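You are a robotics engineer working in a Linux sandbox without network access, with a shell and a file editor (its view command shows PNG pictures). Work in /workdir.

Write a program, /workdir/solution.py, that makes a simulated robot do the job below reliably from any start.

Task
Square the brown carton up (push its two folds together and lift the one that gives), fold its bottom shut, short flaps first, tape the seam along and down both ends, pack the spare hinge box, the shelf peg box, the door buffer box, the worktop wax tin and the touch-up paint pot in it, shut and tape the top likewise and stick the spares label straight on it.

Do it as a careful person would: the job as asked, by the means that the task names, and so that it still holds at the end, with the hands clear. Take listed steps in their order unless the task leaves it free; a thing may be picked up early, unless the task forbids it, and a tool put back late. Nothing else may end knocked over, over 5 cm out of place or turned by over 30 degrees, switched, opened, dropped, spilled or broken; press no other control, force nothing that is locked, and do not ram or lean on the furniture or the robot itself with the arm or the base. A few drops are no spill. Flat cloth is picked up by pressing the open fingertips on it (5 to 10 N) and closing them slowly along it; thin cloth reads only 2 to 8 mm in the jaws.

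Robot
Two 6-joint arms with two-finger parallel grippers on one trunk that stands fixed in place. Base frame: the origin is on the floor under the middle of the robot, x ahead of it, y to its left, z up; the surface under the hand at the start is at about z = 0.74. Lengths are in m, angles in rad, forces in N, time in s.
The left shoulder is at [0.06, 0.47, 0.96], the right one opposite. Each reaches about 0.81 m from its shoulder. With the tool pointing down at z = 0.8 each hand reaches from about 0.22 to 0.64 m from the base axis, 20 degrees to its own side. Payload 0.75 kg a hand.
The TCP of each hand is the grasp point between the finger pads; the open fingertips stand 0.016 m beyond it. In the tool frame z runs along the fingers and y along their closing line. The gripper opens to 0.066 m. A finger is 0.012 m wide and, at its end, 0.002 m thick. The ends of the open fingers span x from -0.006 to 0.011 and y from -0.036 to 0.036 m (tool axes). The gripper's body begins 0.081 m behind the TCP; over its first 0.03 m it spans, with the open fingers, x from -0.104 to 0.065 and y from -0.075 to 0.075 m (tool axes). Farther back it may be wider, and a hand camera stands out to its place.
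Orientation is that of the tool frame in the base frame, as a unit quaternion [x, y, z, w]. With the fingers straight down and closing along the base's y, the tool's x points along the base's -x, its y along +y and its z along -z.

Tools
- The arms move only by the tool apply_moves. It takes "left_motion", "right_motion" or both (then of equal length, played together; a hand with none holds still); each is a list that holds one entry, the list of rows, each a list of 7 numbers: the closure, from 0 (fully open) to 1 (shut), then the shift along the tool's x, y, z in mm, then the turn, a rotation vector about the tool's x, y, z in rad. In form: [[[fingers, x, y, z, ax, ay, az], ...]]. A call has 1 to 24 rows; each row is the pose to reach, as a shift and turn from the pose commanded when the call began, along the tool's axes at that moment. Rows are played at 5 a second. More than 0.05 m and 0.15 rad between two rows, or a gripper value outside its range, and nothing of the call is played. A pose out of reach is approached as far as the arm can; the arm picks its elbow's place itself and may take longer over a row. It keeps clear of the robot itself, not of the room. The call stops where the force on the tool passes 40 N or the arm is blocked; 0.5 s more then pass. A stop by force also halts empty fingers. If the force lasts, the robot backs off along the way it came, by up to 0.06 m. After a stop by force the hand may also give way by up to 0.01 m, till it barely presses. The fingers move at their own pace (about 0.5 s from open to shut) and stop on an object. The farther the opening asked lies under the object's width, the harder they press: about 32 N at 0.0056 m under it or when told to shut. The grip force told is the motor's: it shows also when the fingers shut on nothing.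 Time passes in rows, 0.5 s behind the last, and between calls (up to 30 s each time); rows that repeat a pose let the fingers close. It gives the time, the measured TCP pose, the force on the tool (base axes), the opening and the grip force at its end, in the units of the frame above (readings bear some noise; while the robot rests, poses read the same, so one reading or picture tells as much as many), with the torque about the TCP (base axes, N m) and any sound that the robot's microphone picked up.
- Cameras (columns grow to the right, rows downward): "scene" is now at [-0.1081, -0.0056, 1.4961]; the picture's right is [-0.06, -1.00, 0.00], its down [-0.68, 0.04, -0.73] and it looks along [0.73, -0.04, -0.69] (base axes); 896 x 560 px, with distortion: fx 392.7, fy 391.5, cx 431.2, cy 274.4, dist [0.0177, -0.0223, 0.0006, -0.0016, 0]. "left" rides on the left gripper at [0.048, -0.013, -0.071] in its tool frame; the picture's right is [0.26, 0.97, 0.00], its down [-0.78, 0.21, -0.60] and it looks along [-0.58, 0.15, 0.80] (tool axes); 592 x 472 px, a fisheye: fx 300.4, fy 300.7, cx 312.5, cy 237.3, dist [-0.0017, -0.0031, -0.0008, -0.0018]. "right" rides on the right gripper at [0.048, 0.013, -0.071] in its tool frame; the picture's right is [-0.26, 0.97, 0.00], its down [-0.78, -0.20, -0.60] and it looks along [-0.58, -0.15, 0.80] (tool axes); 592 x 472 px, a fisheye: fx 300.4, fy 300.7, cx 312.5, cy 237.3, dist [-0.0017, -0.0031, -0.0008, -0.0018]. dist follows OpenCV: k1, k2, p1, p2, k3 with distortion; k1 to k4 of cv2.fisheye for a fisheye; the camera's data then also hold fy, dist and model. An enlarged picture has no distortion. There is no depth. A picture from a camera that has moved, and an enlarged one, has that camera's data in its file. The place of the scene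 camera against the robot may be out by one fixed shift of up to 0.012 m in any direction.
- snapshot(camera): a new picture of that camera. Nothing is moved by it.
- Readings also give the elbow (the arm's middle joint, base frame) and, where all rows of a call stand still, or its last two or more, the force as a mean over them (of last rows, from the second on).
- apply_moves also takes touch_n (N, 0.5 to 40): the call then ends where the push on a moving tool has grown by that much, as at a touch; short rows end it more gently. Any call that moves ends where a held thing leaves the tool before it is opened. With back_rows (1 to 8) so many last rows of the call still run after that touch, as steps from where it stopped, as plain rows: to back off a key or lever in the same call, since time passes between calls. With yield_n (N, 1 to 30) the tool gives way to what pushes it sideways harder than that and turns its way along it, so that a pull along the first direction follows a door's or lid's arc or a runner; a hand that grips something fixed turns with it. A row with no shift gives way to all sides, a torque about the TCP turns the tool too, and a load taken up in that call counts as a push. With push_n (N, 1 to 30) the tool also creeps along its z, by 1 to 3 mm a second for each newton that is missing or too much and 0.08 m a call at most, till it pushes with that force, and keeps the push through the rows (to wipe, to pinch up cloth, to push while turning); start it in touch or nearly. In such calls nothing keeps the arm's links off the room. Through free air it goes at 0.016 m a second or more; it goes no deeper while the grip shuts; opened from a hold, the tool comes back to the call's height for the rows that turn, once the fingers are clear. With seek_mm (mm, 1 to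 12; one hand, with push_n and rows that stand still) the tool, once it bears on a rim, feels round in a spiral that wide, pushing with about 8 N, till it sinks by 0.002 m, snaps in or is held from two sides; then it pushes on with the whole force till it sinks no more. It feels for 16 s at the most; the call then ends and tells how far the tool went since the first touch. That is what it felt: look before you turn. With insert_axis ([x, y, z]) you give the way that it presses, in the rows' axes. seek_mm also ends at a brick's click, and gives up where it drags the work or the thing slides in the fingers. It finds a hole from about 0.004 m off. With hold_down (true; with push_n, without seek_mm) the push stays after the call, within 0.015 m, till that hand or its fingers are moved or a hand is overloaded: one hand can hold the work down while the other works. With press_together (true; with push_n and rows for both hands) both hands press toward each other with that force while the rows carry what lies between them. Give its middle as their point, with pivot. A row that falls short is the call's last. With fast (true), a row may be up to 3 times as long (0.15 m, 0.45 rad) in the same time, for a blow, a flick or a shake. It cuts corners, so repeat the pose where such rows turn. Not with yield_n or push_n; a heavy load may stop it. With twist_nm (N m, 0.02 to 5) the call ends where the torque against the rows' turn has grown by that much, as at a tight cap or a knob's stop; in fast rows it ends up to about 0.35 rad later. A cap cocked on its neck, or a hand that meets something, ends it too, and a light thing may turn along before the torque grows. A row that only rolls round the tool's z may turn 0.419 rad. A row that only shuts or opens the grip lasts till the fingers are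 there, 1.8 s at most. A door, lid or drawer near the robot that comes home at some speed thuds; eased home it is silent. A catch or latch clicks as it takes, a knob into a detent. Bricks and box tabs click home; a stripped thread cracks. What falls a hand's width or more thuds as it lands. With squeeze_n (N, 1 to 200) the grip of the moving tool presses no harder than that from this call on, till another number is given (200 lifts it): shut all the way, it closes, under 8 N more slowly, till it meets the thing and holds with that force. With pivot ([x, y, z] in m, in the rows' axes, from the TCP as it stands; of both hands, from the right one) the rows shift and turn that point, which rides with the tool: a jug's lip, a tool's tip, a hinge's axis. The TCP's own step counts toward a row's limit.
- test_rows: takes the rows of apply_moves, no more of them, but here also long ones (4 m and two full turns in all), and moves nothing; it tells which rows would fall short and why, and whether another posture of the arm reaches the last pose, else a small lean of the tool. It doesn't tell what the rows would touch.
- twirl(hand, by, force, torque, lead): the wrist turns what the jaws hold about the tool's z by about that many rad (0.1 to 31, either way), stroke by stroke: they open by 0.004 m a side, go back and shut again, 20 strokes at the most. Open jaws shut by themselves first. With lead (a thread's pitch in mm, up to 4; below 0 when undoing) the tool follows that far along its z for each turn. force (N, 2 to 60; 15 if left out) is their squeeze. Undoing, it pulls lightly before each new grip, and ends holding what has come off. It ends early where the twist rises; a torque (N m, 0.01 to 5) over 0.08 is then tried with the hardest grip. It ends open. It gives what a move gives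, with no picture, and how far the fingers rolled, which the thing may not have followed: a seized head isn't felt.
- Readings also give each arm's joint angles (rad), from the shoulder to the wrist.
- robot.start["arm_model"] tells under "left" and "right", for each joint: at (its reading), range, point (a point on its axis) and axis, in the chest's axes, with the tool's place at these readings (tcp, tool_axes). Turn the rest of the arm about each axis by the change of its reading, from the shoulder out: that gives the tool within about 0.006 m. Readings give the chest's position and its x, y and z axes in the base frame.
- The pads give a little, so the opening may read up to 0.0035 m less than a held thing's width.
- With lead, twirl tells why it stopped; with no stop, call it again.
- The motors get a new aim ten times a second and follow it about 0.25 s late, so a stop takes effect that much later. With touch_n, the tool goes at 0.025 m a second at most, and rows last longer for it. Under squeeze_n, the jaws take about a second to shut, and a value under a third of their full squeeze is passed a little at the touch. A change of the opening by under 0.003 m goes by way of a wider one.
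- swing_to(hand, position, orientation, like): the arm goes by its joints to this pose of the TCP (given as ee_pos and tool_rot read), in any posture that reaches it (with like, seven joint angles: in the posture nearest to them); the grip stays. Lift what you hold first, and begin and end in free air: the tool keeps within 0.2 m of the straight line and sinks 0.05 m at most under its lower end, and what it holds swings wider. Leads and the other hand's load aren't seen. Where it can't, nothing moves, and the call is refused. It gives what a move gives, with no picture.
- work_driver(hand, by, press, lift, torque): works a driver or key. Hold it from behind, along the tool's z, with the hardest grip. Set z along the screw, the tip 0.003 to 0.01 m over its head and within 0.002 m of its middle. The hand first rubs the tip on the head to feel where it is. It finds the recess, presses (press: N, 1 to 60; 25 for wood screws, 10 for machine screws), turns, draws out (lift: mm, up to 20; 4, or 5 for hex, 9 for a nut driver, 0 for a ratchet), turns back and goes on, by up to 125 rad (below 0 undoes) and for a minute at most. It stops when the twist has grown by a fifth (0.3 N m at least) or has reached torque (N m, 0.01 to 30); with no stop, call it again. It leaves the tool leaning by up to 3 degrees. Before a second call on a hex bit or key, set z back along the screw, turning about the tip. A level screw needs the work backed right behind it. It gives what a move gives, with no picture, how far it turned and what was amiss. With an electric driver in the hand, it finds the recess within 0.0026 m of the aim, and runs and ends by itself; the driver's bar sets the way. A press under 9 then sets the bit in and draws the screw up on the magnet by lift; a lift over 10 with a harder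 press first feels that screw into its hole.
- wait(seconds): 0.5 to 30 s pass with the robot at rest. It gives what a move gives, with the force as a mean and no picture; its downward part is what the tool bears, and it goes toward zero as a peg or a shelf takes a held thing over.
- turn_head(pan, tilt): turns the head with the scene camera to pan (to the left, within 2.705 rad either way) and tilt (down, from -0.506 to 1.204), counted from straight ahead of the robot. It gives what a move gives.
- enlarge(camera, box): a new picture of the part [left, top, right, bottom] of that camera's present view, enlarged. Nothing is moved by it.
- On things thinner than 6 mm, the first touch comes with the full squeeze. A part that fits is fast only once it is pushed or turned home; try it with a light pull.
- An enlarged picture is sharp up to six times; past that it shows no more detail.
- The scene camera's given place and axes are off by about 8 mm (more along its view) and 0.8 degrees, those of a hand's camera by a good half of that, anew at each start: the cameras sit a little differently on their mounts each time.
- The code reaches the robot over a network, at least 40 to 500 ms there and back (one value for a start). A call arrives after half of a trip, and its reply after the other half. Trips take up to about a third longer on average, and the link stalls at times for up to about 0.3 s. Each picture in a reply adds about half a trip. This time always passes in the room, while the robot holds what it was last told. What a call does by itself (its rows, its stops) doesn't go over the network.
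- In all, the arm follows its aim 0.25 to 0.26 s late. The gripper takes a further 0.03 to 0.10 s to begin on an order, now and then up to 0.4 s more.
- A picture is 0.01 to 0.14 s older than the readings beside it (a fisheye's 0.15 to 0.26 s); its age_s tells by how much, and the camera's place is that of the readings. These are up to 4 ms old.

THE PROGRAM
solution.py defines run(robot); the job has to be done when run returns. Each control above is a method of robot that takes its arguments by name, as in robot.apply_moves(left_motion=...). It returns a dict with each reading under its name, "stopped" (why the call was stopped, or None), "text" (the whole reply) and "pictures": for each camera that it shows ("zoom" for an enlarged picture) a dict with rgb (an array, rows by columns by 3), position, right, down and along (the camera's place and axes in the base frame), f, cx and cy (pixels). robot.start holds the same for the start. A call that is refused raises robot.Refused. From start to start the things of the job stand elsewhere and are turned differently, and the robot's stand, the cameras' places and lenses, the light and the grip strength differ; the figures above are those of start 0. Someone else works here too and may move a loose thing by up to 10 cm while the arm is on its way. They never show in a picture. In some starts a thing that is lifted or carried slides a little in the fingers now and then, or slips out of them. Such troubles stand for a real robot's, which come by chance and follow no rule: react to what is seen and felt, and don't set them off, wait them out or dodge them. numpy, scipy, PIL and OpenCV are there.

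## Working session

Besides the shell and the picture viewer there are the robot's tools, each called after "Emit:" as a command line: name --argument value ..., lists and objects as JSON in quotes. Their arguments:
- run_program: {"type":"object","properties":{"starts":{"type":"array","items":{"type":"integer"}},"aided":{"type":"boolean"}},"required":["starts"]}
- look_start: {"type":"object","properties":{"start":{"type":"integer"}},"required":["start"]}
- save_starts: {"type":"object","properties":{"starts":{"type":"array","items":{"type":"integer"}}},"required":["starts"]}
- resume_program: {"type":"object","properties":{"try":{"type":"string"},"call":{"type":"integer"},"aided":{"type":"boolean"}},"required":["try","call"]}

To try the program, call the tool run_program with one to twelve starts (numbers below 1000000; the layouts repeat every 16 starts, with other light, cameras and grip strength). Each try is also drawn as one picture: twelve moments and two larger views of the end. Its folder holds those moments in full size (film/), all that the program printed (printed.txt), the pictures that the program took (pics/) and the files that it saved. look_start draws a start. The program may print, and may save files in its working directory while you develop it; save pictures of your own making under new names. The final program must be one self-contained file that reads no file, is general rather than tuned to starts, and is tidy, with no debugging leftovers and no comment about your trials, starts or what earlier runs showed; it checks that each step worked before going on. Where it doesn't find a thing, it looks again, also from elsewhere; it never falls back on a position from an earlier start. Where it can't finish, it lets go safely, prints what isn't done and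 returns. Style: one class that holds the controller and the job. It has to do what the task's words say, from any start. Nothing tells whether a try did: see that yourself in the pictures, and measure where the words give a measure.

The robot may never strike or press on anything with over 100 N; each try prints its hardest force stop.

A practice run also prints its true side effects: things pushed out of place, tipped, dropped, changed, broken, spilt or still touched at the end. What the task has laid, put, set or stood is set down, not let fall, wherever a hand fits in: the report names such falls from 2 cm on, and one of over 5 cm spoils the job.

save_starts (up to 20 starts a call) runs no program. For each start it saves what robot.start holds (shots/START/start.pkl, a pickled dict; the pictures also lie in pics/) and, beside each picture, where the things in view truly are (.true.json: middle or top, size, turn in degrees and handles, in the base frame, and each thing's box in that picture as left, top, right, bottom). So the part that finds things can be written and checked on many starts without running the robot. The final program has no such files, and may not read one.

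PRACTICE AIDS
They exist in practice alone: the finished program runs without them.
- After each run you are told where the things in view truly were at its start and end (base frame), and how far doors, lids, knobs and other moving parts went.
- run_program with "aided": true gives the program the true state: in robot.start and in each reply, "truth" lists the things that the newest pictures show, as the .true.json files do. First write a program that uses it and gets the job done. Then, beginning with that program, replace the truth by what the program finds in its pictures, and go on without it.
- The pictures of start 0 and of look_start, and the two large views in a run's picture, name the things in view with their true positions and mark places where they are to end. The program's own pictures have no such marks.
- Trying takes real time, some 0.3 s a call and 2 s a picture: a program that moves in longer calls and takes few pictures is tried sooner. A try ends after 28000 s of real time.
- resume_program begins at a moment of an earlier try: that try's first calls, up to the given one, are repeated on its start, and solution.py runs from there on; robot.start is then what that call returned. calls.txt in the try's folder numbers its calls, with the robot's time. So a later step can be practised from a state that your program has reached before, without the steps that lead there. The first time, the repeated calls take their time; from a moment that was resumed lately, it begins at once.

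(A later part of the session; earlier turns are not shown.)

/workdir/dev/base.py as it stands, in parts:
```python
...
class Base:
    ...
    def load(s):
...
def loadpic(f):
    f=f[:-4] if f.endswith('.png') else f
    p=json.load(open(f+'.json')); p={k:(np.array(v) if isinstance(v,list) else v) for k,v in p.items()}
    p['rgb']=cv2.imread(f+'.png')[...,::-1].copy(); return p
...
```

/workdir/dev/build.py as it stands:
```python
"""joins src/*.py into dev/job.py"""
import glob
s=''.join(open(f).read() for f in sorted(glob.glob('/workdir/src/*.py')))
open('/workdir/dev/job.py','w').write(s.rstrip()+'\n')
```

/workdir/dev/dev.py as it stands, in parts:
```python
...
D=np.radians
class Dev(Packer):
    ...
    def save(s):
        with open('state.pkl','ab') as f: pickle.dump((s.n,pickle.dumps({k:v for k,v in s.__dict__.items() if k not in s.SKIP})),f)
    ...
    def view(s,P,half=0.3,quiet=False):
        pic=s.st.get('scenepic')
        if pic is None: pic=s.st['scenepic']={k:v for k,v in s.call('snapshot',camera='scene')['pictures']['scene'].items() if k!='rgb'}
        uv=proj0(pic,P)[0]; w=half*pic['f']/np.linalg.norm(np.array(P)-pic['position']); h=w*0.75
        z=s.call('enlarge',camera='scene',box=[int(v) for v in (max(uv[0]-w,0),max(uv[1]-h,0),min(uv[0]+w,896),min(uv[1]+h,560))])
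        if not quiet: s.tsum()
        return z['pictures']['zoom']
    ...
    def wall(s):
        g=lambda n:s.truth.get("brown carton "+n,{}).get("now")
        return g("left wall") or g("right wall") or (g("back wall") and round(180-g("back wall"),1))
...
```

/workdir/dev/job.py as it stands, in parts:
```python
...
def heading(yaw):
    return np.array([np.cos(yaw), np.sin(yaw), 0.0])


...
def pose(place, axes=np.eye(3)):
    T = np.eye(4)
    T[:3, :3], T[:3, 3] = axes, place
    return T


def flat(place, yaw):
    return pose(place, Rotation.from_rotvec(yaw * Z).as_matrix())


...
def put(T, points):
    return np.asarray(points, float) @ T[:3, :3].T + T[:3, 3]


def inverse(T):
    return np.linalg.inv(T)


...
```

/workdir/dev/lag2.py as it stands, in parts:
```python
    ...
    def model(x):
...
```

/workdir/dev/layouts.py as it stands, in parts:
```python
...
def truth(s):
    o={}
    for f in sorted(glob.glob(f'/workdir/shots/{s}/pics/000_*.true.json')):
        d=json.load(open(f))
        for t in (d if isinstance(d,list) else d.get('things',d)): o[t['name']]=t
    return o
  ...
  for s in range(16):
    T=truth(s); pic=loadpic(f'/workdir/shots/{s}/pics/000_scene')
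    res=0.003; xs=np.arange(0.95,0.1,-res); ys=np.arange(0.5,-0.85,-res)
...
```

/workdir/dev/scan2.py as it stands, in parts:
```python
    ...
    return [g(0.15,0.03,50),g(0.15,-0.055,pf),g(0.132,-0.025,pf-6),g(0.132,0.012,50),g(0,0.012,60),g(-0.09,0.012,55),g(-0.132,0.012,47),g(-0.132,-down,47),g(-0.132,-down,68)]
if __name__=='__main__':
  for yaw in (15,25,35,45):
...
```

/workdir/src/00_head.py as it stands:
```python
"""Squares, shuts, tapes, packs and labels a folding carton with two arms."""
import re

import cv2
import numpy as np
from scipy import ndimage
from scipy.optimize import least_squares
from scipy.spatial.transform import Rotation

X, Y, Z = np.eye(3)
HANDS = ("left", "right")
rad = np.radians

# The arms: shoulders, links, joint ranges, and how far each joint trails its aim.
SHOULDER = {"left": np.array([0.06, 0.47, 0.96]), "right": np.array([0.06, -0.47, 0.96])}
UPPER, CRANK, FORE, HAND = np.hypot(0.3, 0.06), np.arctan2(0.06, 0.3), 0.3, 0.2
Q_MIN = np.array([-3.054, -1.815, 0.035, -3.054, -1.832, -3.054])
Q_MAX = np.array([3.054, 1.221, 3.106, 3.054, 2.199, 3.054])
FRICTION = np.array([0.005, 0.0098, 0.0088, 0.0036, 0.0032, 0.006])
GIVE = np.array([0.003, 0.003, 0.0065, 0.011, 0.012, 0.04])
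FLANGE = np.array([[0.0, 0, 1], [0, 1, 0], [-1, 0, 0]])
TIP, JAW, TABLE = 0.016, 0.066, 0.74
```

View /workdir/tmp/m.png

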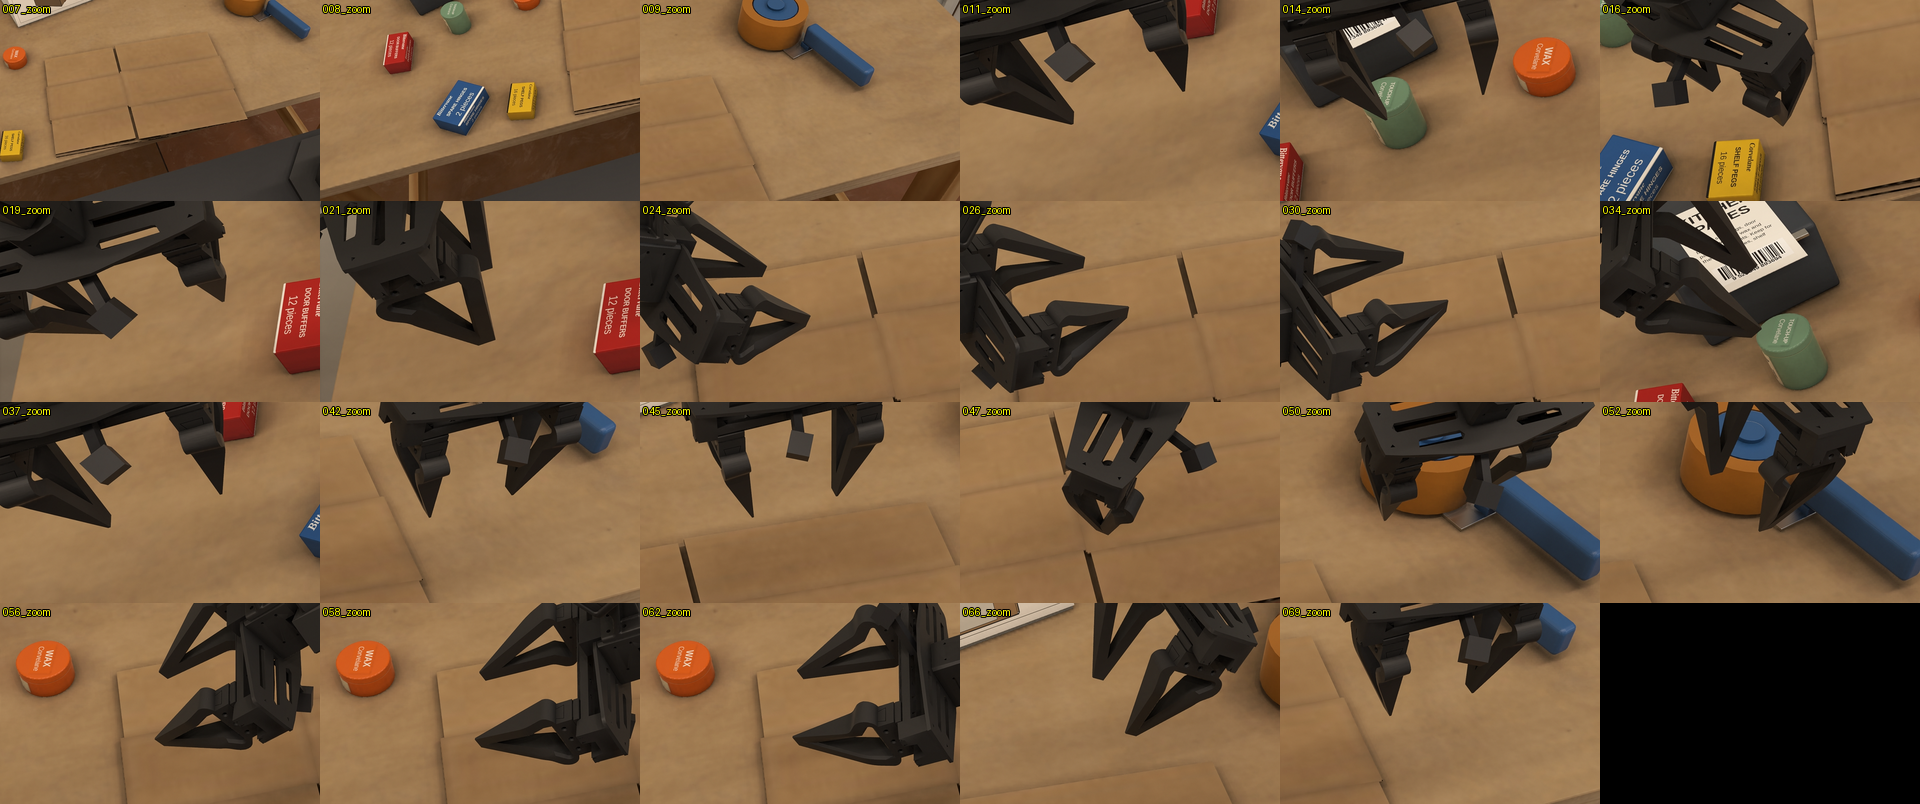

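```bash
cd /workdir; cat > dev/cal0.py <<'EOF'
from dev import *
def view_of(p): 
    return dict(T=pose(p['position'],np.array([p['right'],p['down'],p['along']]).T),f=p['f'],c=np.array([p['cx'],p['cy']]),rgb=p['rgb'])
def pr(v,P,x):
    T=v['T']@pose(x[:3],Rotation.from_rotvec(x[3:6]).as_matrix()); c=put(inverse(T),P); return c[...,:2]/c[...,2:]*v['f']*(1+x[6])+v['c']
def corners(t):
    s=np.array(t['size'])/2; return put(flat(t['centre'],D(t['yaw'])),np.array([[i,j,k] for i in(1,-1) for j in (1,-1) for k in (1,-1)])*s)
def truecam(log,verbose=False,foc=False):
    obs=[]
    for e in log:
        v=view_of(e['pic']); H,W=v['rgb'].shape[:2]
        for n,t in e['truth'].items():
            if 'box' in t and 'size' in t and any(k in n for k in ('box','tin','pot','label')) and 'feeder' not in n:
                b=np.array(t['box'],float); ok=np.array([b[0]>1,b[1]>1,b[2]<W-2,b[3]<H-2]); obs.append((v,corners(t),b,ok,n))
    def res(x):
        o=[]
        for v,C,b,ok,n in obs:
            u=pr(v,C,x); o+=list(((np.r_[u.min(0),u.max(0)]-b)/v['f']*800)[ok])
        return np.r_[o,x[:3]/0.02,x[3:6]/0.02,x[6]/(0.02 if foc else 1e-5)]
    r=least_squares(res,np.zeros(7),loss='soft_l1',x_scale=0.01)
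    if verbose: print(len(obs),r.x,np.abs(r.fun).mean(),np.abs(r.fun).max())
    return r.x
if __name__=='__main__':
    for d in sys.argv[1:]:
        log=pickle.load(open(f'/workdir/runs/{d}/log.pkl','rb')); p=log[3]['pic']; print({k:v for k,v in p.items() if k!='rgb'},p['rgb'].shape)
        truecam(log,True); truecam(log,True,True)
EOF
cd dev; python3 cal0.py 068_start3 068_start6; ls ../runs/068_start3/pics | head -20
```

```text
{'position': array([-0.1215, -0.0264,  1.4825]), 'right': array([-0.2956, -0.9553,  0.    ]), 'down': array([-0.7481,  0.2315, -0.622 ]), 'along': array([ 0.5942, -0.1838, -0.7831]), 'f': 2932.6, 'cx': 2222.9, 'cy': -54.7, 'age_s': 0.041} (563, 896, 3)
0 [0. 0. 0. 0. 0. 0. 0.] 0.0 0.0
0 [0. 0. 0. 0. 0. 0. 0.] 0.0 0.0
{'position': array([-0.1216, -0.0265,  1.4823]), 'right': array([-0.2972, -0.9548,  0.    ]), 'down': array([-0.7487,  0.233 , -0.6206]), 'along': array([ 0.5926, -0.1844, -0.7841]), 'f': 2894.9, 'cx': 2207.3, 'cy': -45.6, 'age_s': 0.033} (563, 896, 3)
0 [0. 0. 0. 0. 0. 0. 0.] 0.0 0.0
0 [0. 0. 0. 0. 0. 0. 0.] 0.0 0.0
000_left.json
000_left.png
000_right.json
000_right.png
000_scene.json
000_scene.png
005_scene.json
005_scene.png
006_scene.json
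006_scene.png
007_zoom.json
007_zoom.png
008_zoom.json
008_zoom.png
009_zoom.json
009_zoom.png
011_zoom.json
011_zoom.png
014_zoom.json
014_zoom.png
```

```bash
cd /workdir/dev; python3 -c "
import pickle
log=pickle.load(open('../runs/068_start3/log.pkl','rb'))
for n,t in log[1]['truth'].items(): print(t)
" | cut -c1-330 | head -14
```

```text
{'name': 'brown carton', 'centre': [0.446, -0.131, 0.742], 'size': [0.24, 0.101, 0.004], 'yaw': -95.0, 'tilt': 0, 'foot_top_z': [0.74, 0.743]}
{'name': 'spare hinge box', 'centre': [0.383, 0.174, 0.757], 'size': [0.078, 0.05, 0.034], 'yaw': -34.0, 'tilt': 0, 'foot_top_z': [0.74, 0.774]}
{'name': 'brown carton inside', 'top': [0.402, -0.126, 0.828], 'size': [0.228, 0.158], 'yaw': -95.0}
{'name': 'shelf peg box', 'centre': [0.367, 0.077, 0.753], 'size': [0.058, 0.04, 0.026], 'yaw': 166.0, 'tilt': 0, 'foot_top_z': [0.74, 0.766]}
{'name': 'door buffer box', 'centre': [0.536, 0.276, 0.755], 'size': [0.07, 0.036, 0.03], 'yaw': 175.0, 'tilt': 0, 'foot_top_z': [0.74, 0.77]}
{'name': 'worktop wax tin', 'centre': [0.608, 0.039, 0.753], 'size': [0.052, 0.052, 0.027], 'yaw': 162.0, 'tilt': 0, 'foot_top_z': [0.74, 0.767]}
{'name': 'touch-up paint pot', 'centre': [0.581, 0.171, 0.765], 'size': [0.042, 0.042, 0.05], 'yaw': 164.0, 'tilt': 0, 'foot_top_z': [0.74, 0.79]}
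{'name': 'spares label', 'centre': [0.675, 0.196, 0.815], 'size': [0.076, 0.114, 0.0], 'yaw': -68.0, 'tilt': 0, 'foot_top_z': [0.814, 0.816]}
{'name': 'brown carton right bottom flap', 'centre': [0.338, -0.326, 0.745], 'handles': [[0.306, -0.296, 0.744]], 'moves': 'turns', 'axis': [0.09, 1.0, -0.03], 'pivot': [0.381, -0.33, 0.745], 'now': -0.0, 'shut_open': [90.0, 0.0]}
```

```bash
cd /workdir/dev; python3 -c "
import cv2,numpy as np
o=[]
for f in ('../runs/068_start3/pics/007_zoom.png','../runs/064_start13/pics/415_zoom.png'):
    im=cv2.imread(f); L=np.log(cv2.GaussianBlur(im.astype(np.float32),(0,0),1.2)+8)
    g=np.sqrt((cv2.Sobel(L,-1,1,0)**2+cv2.Sobel(L,-1,0,1)**2).mean(2))/8
    o.append(np.hstack([im,np.repeat(np.clip(g*255/0.03,0,255).astype(np.uint8)[...,None],3,2)])[:560])
cv2.imwrite('../tmp/m.png',np.vstack(o))"
```

```text
(no output)
```

View /workdir/tmp/m.png

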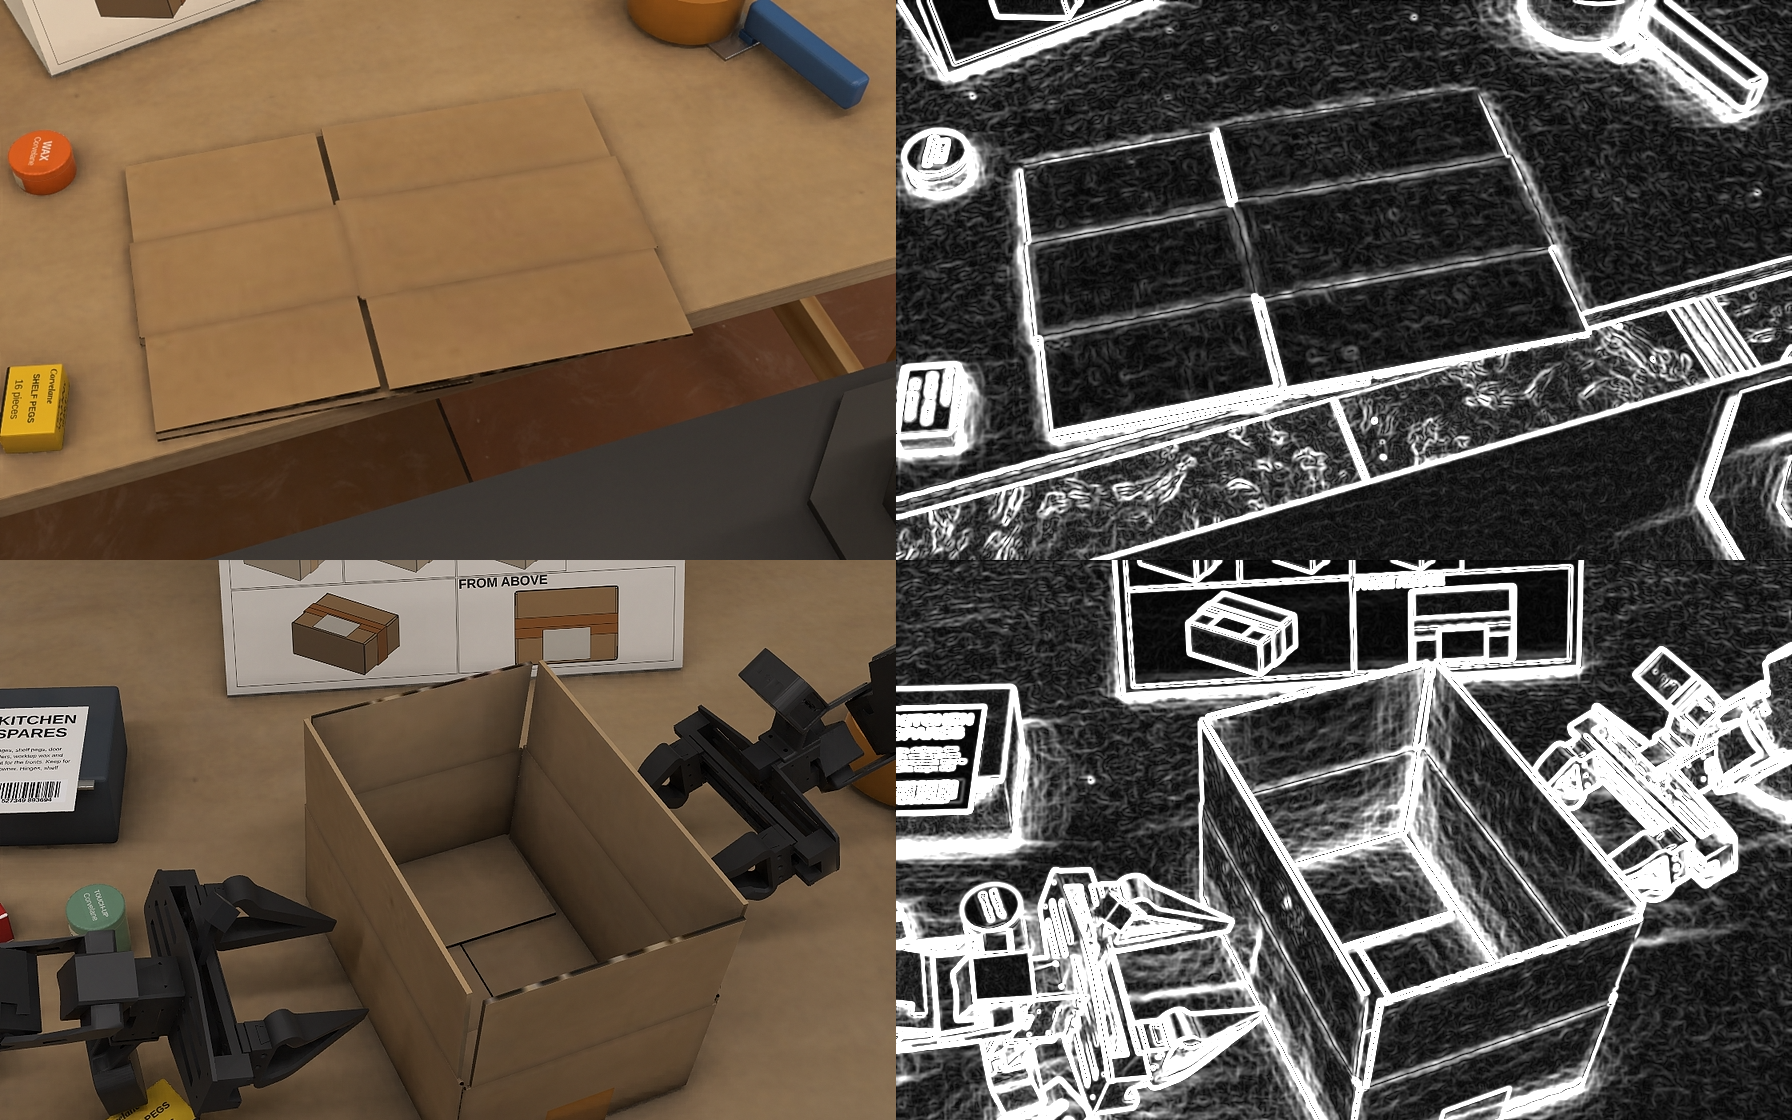

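```bash
cd /workdir/dev; cat > col.py <<'EOF'
from dev import *
from base import loadpic,project as P0
from layouts import truth
rows={}; im=np.full((700,900,3),255,np.uint8)
for s in range(16):
    pic=loadpic(f'/workdir/shots/{s}/pics/000_scene'); T=truth(s); L=np.log(pic['rgb'].astype(np.float32)+6)
    ch=np.dstack([L[...,0]-L[...,1],L[...,2]-L[...,1],L[...,1]])
    g=np.array([[x,y,0.74] for x in np.arange(0.35,0.6,0.01) for y in np.arange(-0.7,0.35,0.01)]); uv=P0(pic,g).round().astype(int); ok=(uv>=0).all(1)&(uv<[896,560]).all(1); uv=uv[ok]
    t=np.median(ch[uv[:,1],uv[:,0]],0); print(s,t.round(2),pic['rgb'][uv[:,1],uv[:,0]].mean(0).round(),end=' | ' if s%2==0 else '\n')
    g=np.array([[x,y,0.74] for x in np.arange(0.33,0.66,0.002) for y in np.arange(-0.75,0.35,0.002)]); uv=P0(pic,g).round().astype(int); ok=(uv>=0).all(1)&(uv<[896,560]).all(1); uv=np.unique(uv[ok],axis=0)
    c=ch[uv[:,1],uv[:,0]]-t; px=((c[:,0]+1.7)*230).astype(int).clip(0,899); py=((1.6-c[:,1])*230).astype(int).clip(0,699); im[py,px]=pic['rgb'][uv[:,1],uv[:,0]]
for a in np.arange(-1.5,2.1,0.5):
    x=int((a+1.7)*230); im[::4,x]=0; cv2.putText(im,f'{a}',(x,690),0,0.45,(0,0,0))
for a in np.arange(-1,1.6,0.5):
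    y=int((1.6-a)*230); im[y,::4]=0; cv2.putText(im,f'{a}',(0,y),0,0.45,(0,0,0))
cv2.imwrite('/workdir/tmp/m.png',im[...,::-1])
EOF
python3 col.py
```

```text
0 [ 0.27 -0.39  4.78] [142. 109.  75.] | 1 [ 0.21 -0.33  4.9 ] [155. 122.  86.]
2 [ 0.15 -0.28  4.89] [143. 122.  92.] | 3 [ 0.25 -0.39  4.86] [157. 122.  82.]
4 [ 0.24 -0.36  4.8 ] [142. 112.  79.] | 5 [ 0.26 -0.39  4.79] [142. 107.  72.]
6 [ 0.18 -0.3   4.75] [126. 105.  80.] | 7 [ 0.16 -0.3   4.87] [137. 118.  88.]
8 [ 0.19 -0.28  5.08] [177. 146. 109.] | 9 [ 0.15 -0.29  4.93] [149. 127.  94.]
10 [ 0.2  -0.36  4.67] [120.  97.  67.] | 11 [ 0.19 -0.3   5.02] [167. 137. 101.]
12 [ 0.19 -0.33  4.79] [130. 107.  78.] | 13 [ 0.21 -0.29  4.63] [116.  93.  69.]
14 [ 0.24 -0.41  4.67] [125.  98.  64.] | 15 [ 0.18 -0.33  5.  ] [164. 135.  98.]
```

View /workdir/tmp/m.png

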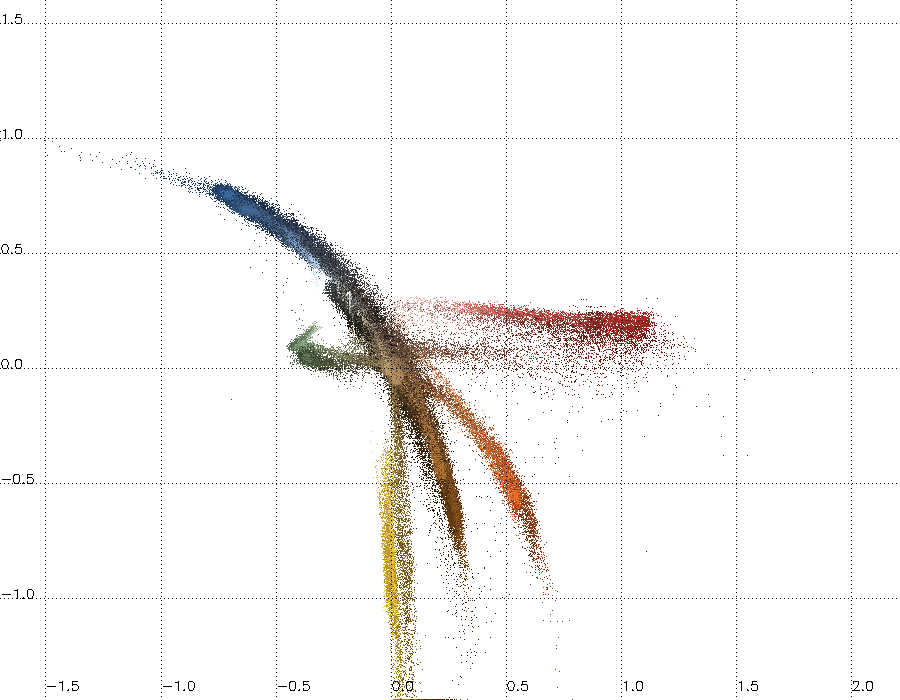

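```bash
cd /workdir; cat dev/build.py; cat > src/20_vision.py <<'EOF'


# ---- pictures ----

def project(view, points):
    local = (points - view.eye[:3, 3]) @ view.eye[:3, :3]
    return local[..., :2] / local[..., 2:] * view.f + view.centre


def sight(view, pixels, z):
    """Where the rays through pixels meet the level plane at z."""
    plane = (np.asarray(pixels, float) - view.centre) / view.f
    rays = np.concatenate([plane, np.ones_like(plane[..., :1])], axis=-1) @ view.eye[:3, :3].T
    return view.eye[:3, 3] + rays * (z - view.eye[2, 3]) / rays[..., 2:]


def pixels_per_metre(view, point):
    return view.f / ((point - view.eye[:3, 3]) @ view.eye[:3, 2])


def sample(image, pixels):
    """The values of an image at pixels; zero outside it."""
    cols, rows = np.moveaxis(np.round(pixels).astype(int), -1, 0)
    inside = (cols >= 0) & (rows >= 0) & (cols < image.shape[1]) & (rows < image.shape[0])
    values = image[rows * inside, cols * inside]
    return values * (inside if image.ndim == 2 else inside[..., None])


def tones(rgb):
    """Logarithms of red over green, of blue over green and of green."""
    light = np.log(cv2.GaussianBlur(rgb.astype(np.float32), (0, 0), 1.0) + 6)
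    return np.dstack([light[..., 0] - light[..., 1], light[..., 2] - light[..., 1], light[..., 1]])


def coloured(view, colour):
    """The pixels of a colour, told by their tone against that of the table."""
    return COLOURS[colour](*np.moveaxis(view.tones, -1, 0))


def blobs(mask, join, least):
    """The pixels of each patch of a mask with more than least of them, largest first; join bridges print."""
    mask = cv2.morphologyEx(mask.astype(np.uint8), cv2.MORPH_OPEN, np.ones((2, 2), np.uint8), anchor=(1, 1))
    size = int(join) + 1
    _, labels = cv2.connectedComponents(cv2.dilate(mask, np.ones((size, size), np.uint8)))
    counts = np.bincount(labels[mask > 0], minlength=1)
    return [np.argwhere((labels == k) & (mask > 0))[:, ::-1] - 0.5 for k in np.argsort(-counts) if counts[k] > least]


def extent(pixels):
    """How far a set of pixels reaches in each direction of the compass."""
    return (pixels @ COMPASS).max(axis=-2)


def block(size):
    return np.array(list(product((-0.5, 0.5), repeat=3))) * size


def drum(diameter, height, count=36):
    rim = np.array([heading(a) for a in np.linspace(0, 2 * np.pi, count, endpoint=False)]) * diameter / 2
    return np.vstack([rim - height / 2 * Z, rim + height / 2 * Z])


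def fit_outline(view, pixels, corners, z, yaws):
    """The place on the level at z where a convex solid has the outline of pixels, and the misfit in metres."""
    middle = sight(view, pixels.mean(axis=0), z)
    wanted, scale = extent(pixels) + 0.5, pixels_per_metre(view, middle)

    def misses(x):
        return (extent(project(view, put(flat([*x[:2], z], x[2]), corners))) - wanted) / scale

    best = min((least_squares(misses, [*middle[:2], yaw], loss="cauchy", f_scale=0.001, x_scale=[1, 1, 30])
                for yaw in yaws), key=lambda fit: fit.cost)
    return flat([*best.x[:2], z], best.x[2]), np.abs(best.fun).mean()


def edge_field(view, blur):
    """Nearness to an edge, faint or strong, as harmonics of the edge's direction."""
    if not view.fields:
        light = np.log(cv2.GaussianBlur(view.rgb.astype(np.float32), (0, 0), 1.1) + 10)
        slope = cv2.Sobel(light, -1, 1, 0) + 1j * cv2.Sobel(light, -1, 0, 1)
        twice = (slope ** 2).sum(axis=-1).astype(np.complex64)
        power = np.abs(twice) + 1e-9
        twice /= power
        weight = power / (cv2.dilate(power, np.ones((5, 5))) + 12 * np.median(power)) * ~view.hidden
        view.fields[0] = np.dstack([twice.real, twice.imag, (twice ** 2).real, (twice ** 2).imag]) * weight[..., None]
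    if blur not in view.fields:
        view.fields[blur] = cv2.GaussianBlur(view.fields[0], (0, 0), blur)
    return view.fields[blur]


def edge_support(view, lines, blur=1.0):
    """For short lines in the room (..., 2, 3), how well each lies on an edge of the picture: about 0 to 1."""
    ends = project(view, lines)
    across = (ends[..., 1, :] - ends[..., 0, :]) @ [1j, -1]
    twice = (across / (np.abs(across) + 1e-9)) ** 2
    field = sample(edge_field(view, blur), ends.mean(axis=-2))
    return (field[..., 0] * twice.real + field[..., 1] * twice.imag
            + field[..., 2] * (twice ** 2).real + field[..., 3] * (twice ** 2).imag) * 0.6


def fit_edges(view, model, start, spread, tries=1500):
    """The parameters, within spread of start, that lay the lines of model best on the picture's edges.

    model turns rows of parameters into lines; many guesses are bred against ever sharper edges.
    """
    rng, start, spread = np.random.default_rng(1), np.asarray(start, float), np.asarray(spread, float)
    ends = project(view, model(np.vstack([start, start + 0.01 * np.diag(spread)])))
    across = (ends[0, :, 1] - ends[0, :, 0]) @ [[0, 1], [-1, 0]]
    moves = ((ends[1:] - ends[0]).mean(axis=2) * across).sum(axis=-1) / (np.linalg.norm(across, axis=-1) + 1e-9) * 100
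    stiffness = moves @ moves.T / moves.shape[1]
    guesses = np.vstack([np.zeros_like(start), rng.uniform(-1, 1, (tries, len(start)))])
    widest = np.sqrt(np.linalg.eigvalsh(stiffness).max())
    for blur in (b for b in (11, 8, 8, 5.6, 5.6, 4, 4, 2.8, 2.8, 2, 2, 1.4, 1.4, 1, 1, 1, 1) if b < max(widest / 4, 3)):
        scores = np.concatenate([edge_support(view, model(start + spread * part), blur).mean(axis=1)
                                 for part in np.array_split(guesses, len(guesses) // 500 + 1)])
        best = guesses[np.argsort(-scores)[:max(8, len(guesses) // 30)]]
        shape = np.linalg.cholesky(np.linalg.inv(stiffness / blur ** 2 + 9 * np.eye(len(start))))
        strides = rng.normal(size=(len(best), 20, len(start))) * rng.uniform(0.1, 1, (len(best), 20, 1))
        guesses = np.vstack([best, np.clip(best[:, None] + strides @ shape.T, -1, 1).reshape(-1, len(start))])
    return start + spread * best[0], scores.max()


def dashes(edges, length=0.012):
    """Edges cut into short lines."""
    cuts = [np.linspace(a, b, int(np.linalg.norm(np.subtract(b, a)) / length) + 2) for a, b in edges]
    return np.concatenate([np.stack([c[:-1], c[1:]], axis=1) for c in cuts])


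def laid(points, places):
    """Points (..., 3), once for each row (x, y, yaw) of places."""
    level = (points[..., 0] + 1j * points[..., 1]).T
    level = (level[..., None] * np.exp(1j * places[:, 2]) + places[:, 0] + 1j * places[:, 1]).T
    return np.stack([level.real, level.imag, np.broadcast_to(points[..., 2], level.shape)], axis=-1)
EOF
python3 - <<'EOF'
import re
p='/workdir/src/00_head.py'; s=open(p).read()
s=s.replace("import re\n","import re\nfrom itertools import product\nfrom types import SimpleNamespace\n")
s+='''
# Colours, by log(red / green), log(blue / green) and log(green), each less that of the table.
COLOURS = {
    "blue": lambda u, v, w: (u < -0.45) & (v > 0.55),
    "yellow": lambda u, v, w: (u < 0.13) & (v < -0.45),
    "red": lambda u, v, w: (u > 0.55) & (v > -0.12),
    "orange": lambda u, v, w: (u > 0.3) & (v < -0.4 * u) & (v > -1.75 * u),
    "green": lambda u, v, w: (u < -0.2) & (v < -0.65 * u) & (v < 0.25),
    "tape": lambda u, v, w: (v < -0.28) & (u > -0.2 * v) & (v < -1.6 * u),
    "white": lambda u, v, w: (w > 0.1) & (v > 0.15) & (u > -0.33) & (u < 0),
    "dark": lambda u, v, w: (w < -0.5) & (v > 0.13) & (u < -0.03) & (u > -0.42),
}
COMPASS = np.array([np.cos(rad(np.arange(0, 360, 7.5))), np.sin(rad(np.arange(0, 360, 7.5)))])

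# The goods: colour, size and whether they are round.
GOODS = {
    "spare hinge box": ("blue", np.array([0.078, 0.050, 0.034]), False),
    "shelf peg box": ("yellow", np.array([0.058, 0.040, 0.026]), False),
    "door buffer box": ("red", np.array([0.070, 0.036, 0.030]), False),
    "worktop wax tin": ("orange", np.array([0.052, 0.052, 0.027]), True),
    "touch-up paint pot": ("green", np.array([0.042, 0.042, 0.050]), True),
}
'''
open(p,'w').write(s)
EOF
cat > dev/vis.py <<'EOF'
from dev import *
def mkview(p,E=np.eye(4),table=None,foc=0):
    t=tones(p['rgb'])
    if table is None:
        m=(t[...,0]>0.08)&(t[...,0]<0.35)&(t[...,1]<-0.2)&(t[...,1]>-0.5); table=np.median(t[m],axis=0)
    v=SimpleNamespace(eye=E@pose(p['position'],np.array([p['right'],p['down'],p['along']]).T),f=p['f']*(1+foc),centre=np.array([p['cx'],p['cy']]),rgb=p['rgb'],tones=t-table,fields={},table=table)
    v.hidden=cv2.dilate(cv2.morphologyEx(coloured(v,'dark').astype(np.uint8),cv2.MORPH_OPEN,np.ones((9,9))),np.ones((9,9)))>0
    return v
def draw(v,lines,im=None,col=(0,255,255),pts=False):
    im=v.rgb.copy() if im is None else im
    for l in project(v,lines):
        if pts: cv2.circle(im,tuple((l*16).astype(int)),24,col,-1,cv2.LINE_AA,4)
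        else: cv2.line(im,tuple((l[0]*16).astype(int)),tuple(((l[0]+0.6*(l[1]-l[0]))*16).astype(int)),col,1,cv2.LINE_AA,4)
    return im
def sheet(ims,cols,w=None):
    if w: ims=[cv2.resize(i,(w,int(i.shape[0]*w/i.shape[1])),interpolation=cv2.INTER_AREA) for i in ims]
    h=max(i.shape[0] for i in ims); w=max(i.shape[1] for i in ims); W=np.zeros((h*((len(ims)+cols-1)//cols),w*cols,3),np.uint8)
    for k,i in enumerate(ims): W[k//cols*h:k//cols*h+i.shape[0],k%cols*w:k%cols*w+i.shape[1]]=i
    cv2.imwrite('/workdir/tmp/m.png',W[...,::-1])
def Eof(x,about=np.array([0.45,-0.1,0.8])):
    R=Rotation.from_rotvec(x[3:6]).as_matrix(); return pose(about+x[:3]-R@about,R)
def solidof(n):
    c,size,rnd=GOODS[n]; return drum(size[0],size[2]) if rnd else block(size)
EOF
cat > dev/cal0.py <<'EOF'
from vis import *
from layouts import truth
def truecam(pics,T,foc=False,verbose=False):
    obs=[]
    for p in pics:
        v=mkview(p); H,W=v.rgb.shape[:2]
        for n in list(GOODS)+['spares label']:
            if n not in T: continue
            t=T[n]; P=put(flat(t['centre'],D(t['yaw'])),solidof(n) if n in GOODS else block([0.076,0.114,0])); uv=project(v,P); sc=pixels_per_metre(v,P[0])
            for b in blobs(coloured(v,GOODS[n][0] if n in GOODS else 'white'),0.005*sc,(0.02*sc)**2):
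                if np.abs(extent(b)-extent(uv)).max()<0.04*sc and b.min()>1 and (b.max(0)<[W-2,H-2]).all() and np.abs((extent(b)+np.roll(extent(b),24))-(extent(uv)+np.roll(extent(uv),24))).max()<0.007*sc: obs.append((v,P,extent(b)+0.5,sc,n))
    def res(x):
        o=[]
        for v,P,e,sc,n in obs:
            u=SimpleNamespace(eye=Eof(x)@v.eye,f=v.f*(1+x[6]),centre=v.centre); d=(extent(project(u,P))-e)/sc*1000; o+=list(d-d.mean()*0.9)
        return np.r_[o,x[:3]/0.02,x[3:6]/0.02,x[6]/(0.02 if foc else 1e-5)]
    r=least_squares(res,np.zeros(7),loss='cauchy',f_scale=0.7,x_scale=0.01)
    if verbose: print(len(obs),r.x*1000,np.abs(r.fun).mean().round(2),[(o[4][:9],round(r.fun[48*i:48*i+48].mean()*10,2)) for i,o in enumerate(obs)][:8])
    return r.x
if __name__=='__main__':
    ims=[]
    for d in sys.argv[1:]:
        log=pickle.load(open(f'/workdir/runs/{d}/log.pkl','rb')); T={}
        for e in log: T.update(e['truth'])
        x=truecam([e['pic'] for e in log],T,verbose=True); truecam([e['pic'] for e in log],T,True,True)
        v=mkview(log[0]['pic'],Eof(x)); t=T['brown carton'] if 'brown carton' in T else truth(6).get('brown carton'); 
        if t is None: t=dict(centre=[0.441,-0.226],yaw=-93)
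        A,B=np.meshgrid(np.arange(-0.14,0.31,0.0005),np.arange(0.15,-0.15,-0.0005)); P=put(flat([*t['centre'][:2],0.7537],D(t['yaw'])),np.dstack([A,B,-np.clip(0.05-A,0,1)*0.035]))
        uv=project(v,P).astype(np.float32); im=cv2.remap(v.rgb,uv[...,0],uv[...,1],cv2.INTER_CUBIC); im=np.clip((im-np.median(im,axis=(0,1)))*2+150,0,255).astype(np.uint8)
        for a in (-0.12,0.05,0.29): im[::6,int(round((a+0.14)/0.0005))]=(0,255,255)
        for b in (-0.1345,-0.0505,0.0505,0.1345): im[int(round((0.15-b)/0.0005)),::6]=(0,255,255)
        ims.append(im)
    sheet(ims,2)
EOF
cd dev; python3 cal0.py 068_start3 068_start6
```

```text
"""joins src/*.py into dev/job.py"""
import glob
s=''.join(open(f).read() for f in sorted(glob.glob('/workdir/src/*.py')))
open('/workdir/dev/job.py','w').write(s.rstrip()+'\n')
9 [-19.0396  -0.6814  -8.0204   5.6766   9.3607  -6.9567   0.    ] 0.3 [('worktop w', np.float64(0.69)), ('shelf peg', np.float64(1.26)), ('door buff', np.float64(1.81)), ('touch-up ', np.float64(0.61)), ('worktop w', np.float64(0.68)), ('touch-up ', np.float64(0.6)), ('worktop w', np.float64(0.7)), ('worktop w', np.float64(0.69))]
9 [-19.4761  -0.5245  -7.4186   5.7784   9.1969  -6.8202   0.9574] 0.3 [('worktop w', np.float64(0.69)), ('shelf peg', np.float64(1.26)), ('door buff', np.float64(1.81)), ('touch-up ', np.float64(0.61)), ('worktop w', np.float64(0.69)), ('touch-up ', np.float64(0.6)), ('worktop w', np.float64(0.7)), ('worktop w', np.float64(0.69))]
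11 [ -0.0041   3.5986   5.8589   6.5131 -30.2967  -1.88    -0.    ] 0.45 [('shelf peg', np.float64(1.35)), ('worktop w', np.float64(1.0)), ('touch-up ', np.float64(0.95)), ('shelf peg', np.float64(1.3)), ('door buff', np.float64(2.07)), ('worktop w', np.float64(0.93)), ('touch-up ', np.float64(1.02)), ('door buff', np.float64(1.89))]
11 [ 12.9415  -0.6562 -10.2616   2.3629 -25.707   -4.2827 -26.6167] 0.44 [('shelf peg', np.float64(1.35)), ('worktop w', np.float64(0.9)), ('touch-up ', np.float64(0.82)), ('shelf peg', np.float64(1.29)), ('door buff', np.float64(2.03)), ('worktop w', np.float64(0.84)), ('touch-up ', np.float64(0.89)), ('door buff', np.float64(1.86))]
```

View /workdir/tmp/m.png

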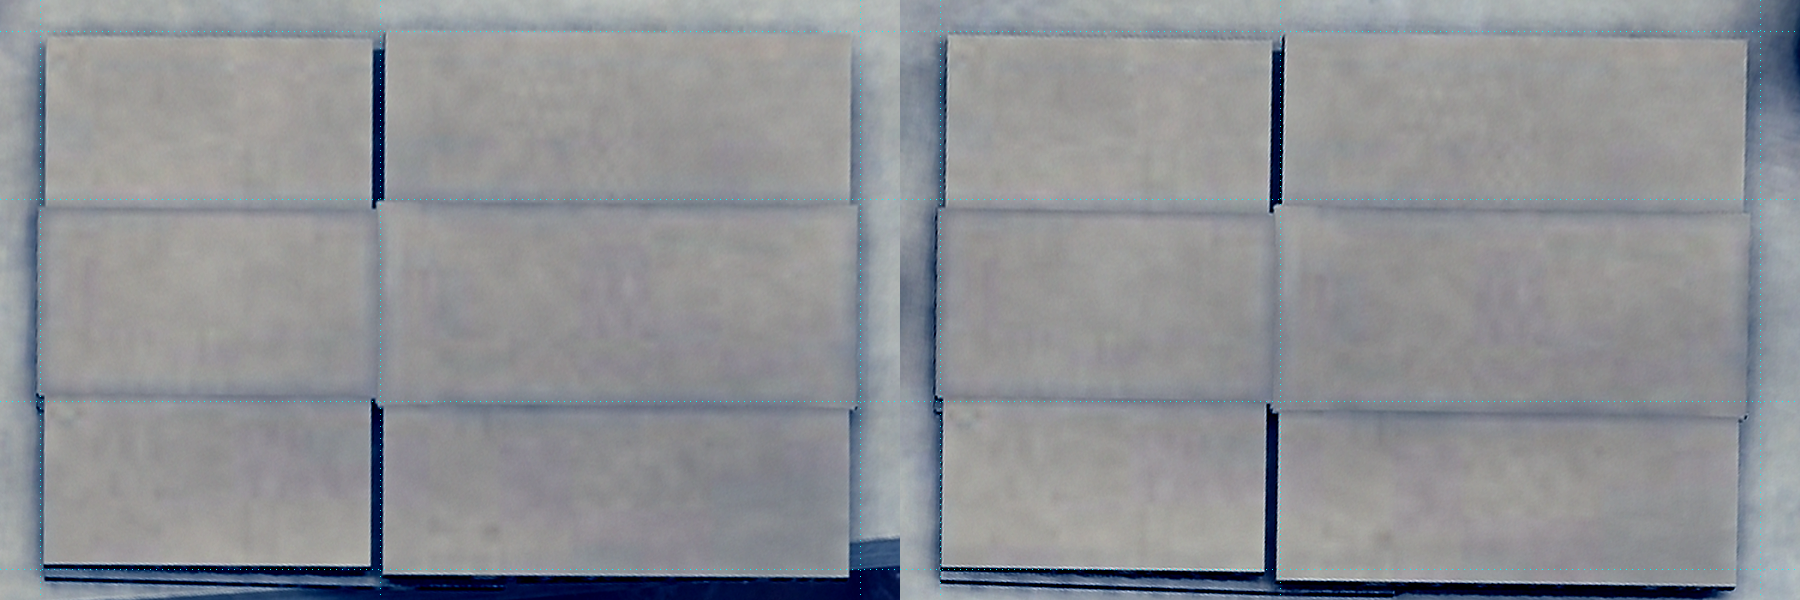

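```bash
cd /workdir; cat >> src/20_vision.py <<'EOF'


def flat_carton():
    """The edges on top of the flattened carton, from the middle of its front wall."""
    edges = []
    for left, right, hinge in ((-0.117, 0.047, 0.047), (0.053, 0.287, 0.0505)):
        for side in (1, -1):
            ring = [(left, side * hinge), (left, side * (hinge + FLAP)), (right, side * (hinge + FLAP)), (right, side * hinge)]
            edges += zip(ring, ring[1:])
    lines = dashes(edges + [[(x, -0.047), (x, 0.047)] for x in (-0.12, 0.29)])
    return np.dstack([lines, TABLE + np.interp(lines[..., 0], [-0.12, 0.05], [0.0077, 0.0137])])
EOF
sed -i 's/^TIP, JAW, TABLE = 0.016, 0.066, 0.74/TIP, JAW, TABLE = 0.016, 0.066, 0.74\nFLAP = 0.085/' src/00_head.py
cat > dev/cal0.py <<'EOF'
from vis import *
from layouts import truth
FL=flat_carton()
def moved(P,xs,about):
    R=Rotation.from_rotvec(xs[:,3:]).as_matrix(); return np.einsum('nij,...j->n...i',R,P-about)+about+xs[:,None,None,:3]
def flatfit(v):
    x,sc=fit_edges(v,lambda xs:laid(FL[::2],xs),[0.43,-0.2,D(-90)],[0.16,0.2,D(45)],30000); K=flat([*x[:2],0],x[2]); P=put(K,FL); mid=P.mean(axis=(0,1))
    y,sc2=fit_edges(v,lambda xs:moved(P,xs,mid),np.zeros(6),[0.03,0.03,0.04,0.05,0.05,0.02]); Q=moved(P,y[None],mid)[0]
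    return x,sc,y,sc2,Q
def truecam(pics,T,foc=False,verbose=False):
    obs=[]; v0=mkview(pics[0]); x0,sc,y,sc2,Q=flatfit(v0); print('flat',x0,sc,y*1000,sc2); cu=project(v0,Q[::6,0])
    for p in pics:
        v=mkview(p); H,W=v.rgb.shape[:2]
        for n in list(GOODS)+['spares label']:
            if n not in T: continue
            t=T[n]; P=put(flat(t['centre'],D(t['yaw'])),solidof(n) if n in GOODS else block([0.076,0.114,0])); uv=project(v,P); sc=pixels_per_metre(v,P[0])
            for b in blobs(coloured(v,GOODS[n][0] if n in GOODS else 'white'),0.005*sc,(0.02*sc)**2):
                if np.abs(extent(b)-extent(uv)).max()<0.04*sc and b.min()>1 and (b.max(0)<[W-2,H-2]).all() and np.abs((extent(b)+np.roll(extent(b),24))-(extent(uv)+np.roll(extent(uv),24))).max()<0.007*sc: obs.append((v,P,extent(b)+0.5,sc,n))
    def res(x):
        o=[]; mk=lambda v:SimpleNamespace(eye=Eof(x)@v.eye,f=v.f*(1+x[6]),centre=v.centre)
        for v,P,e,sc,n in obs:
            d=(extent(project(mk(v),P))-e)/sc*1000; o+=list((d-d.mean())*0.3)
        d=(project(mk(v0),laid(FL[::6,0],x[None,7:])[0])-cu).ravel()*1.5
        return np.r_[o,d,x[:3]/0.02,x[3:6]/0.02,x[6]/(0.02 if foc else 1e-5)]
    r=least_squares(res,np.r_[np.zeros(7),x0],loss='soft_l1',f_scale=0.7,x_scale=0.01)
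    if verbose: print(len(obs),r.x[:7]*1000,r.x[7:9],np.degrees(r.x[9]),round(r.cost,1),T.get('brown carton',{}).get('centre'))
    return r.x
if __name__=='__main__':
    ims=[]
    for d in sys.argv[1:]:
        log=pickle.load(open(f'/workdir/runs/{d}/log.pkl','rb')); T={}
        for e in log: T.update(e['truth'])
        x=truecam([e['pic'] for e in log],T,verbose=True); truecam([e['pic'] for e in log],T,True,True); np.save(f'/workdir/runs/{d}/cam.npy',x)
        for e in log[3:]:
            v=mkview(e['pic'],Eof(x)); g=e['gap']/2
            L=np.array([[[-0.006,k*g,TIP],[0.006,k*g,TIP]] for k in(1,-1)]+[[[0,k*g,TIP],[0,k*g,-0.06]] for k in(1,-1)]); im=draw(v,dashes(put(e['at'],L),0.003)); c=project(v,put(e['at'],[0,0,0])).astype(int)
            ims.append(cv2.getRectSubPix(im,(400,400),(float(c[0]),float(c[1]))))
    sheet(ims,10,190)
EOF
cd dev; time python3 cal0.py 068_start3 068_start6
```

```text
flat [ 0.4689 -0.1303 -1.6578] 0.3691309182104418 [-12.9172   4.1009  22.7784  -0.1918 -15.0556   2.3902] 0.5420815158942288
9 [ -7.1652   1.4476 -20.3538   7.3522  12.0074  -6.6705   0.    ] [ 0.4497 -0.1248] -95.4042343250282 45.0 [0.446, -0.131, 0.742]
flat [ 0.4689 -0.1303 -1.6578] 0.3691309182104418 [-12.9172   4.1009  22.7784  -0.1918 -15.0556   2.3902] 0.5420815158942288
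9 [-20.65     5.743   -1.0082   6.6022  10.7175  -3.5818  26.9549] [ 0.4505 -0.1248] -95.23078779192888 42.8 [0.446, -0.131, 0.742]
flat [ 0.4369 -0.2252 -1.6308] 0.4809369159780962 [  6.9163  -4.4372 -12.9793  -1.0616   0.6156   0.4435] 0.5434561720393537
11 [-3.7772  3.6092 13.3881  1.4712 -1.6039  2.3944 -0.    ] [ 0.4405 -0.226 ] -93.2895754570059 12.5 [0.442, -0.226, 0.742]
flat [ 0.4369 -0.2252 -1.6308] 0.4809369159780962 [  6.9163  -4.4372 -12.9793  -1.0616   0.6156   0.4435] 0.5434561720393537
11 [-3.6171  3.5576 13.1711  1.5    -1.593   2.3687 -0.3036] [ 0.4405 -0.226 ] -93.29204273877565 12.5 [0.442, -0.226, 0.742]
real	0m33.449s
user	0m38.772s
sys	0m1.100s
```

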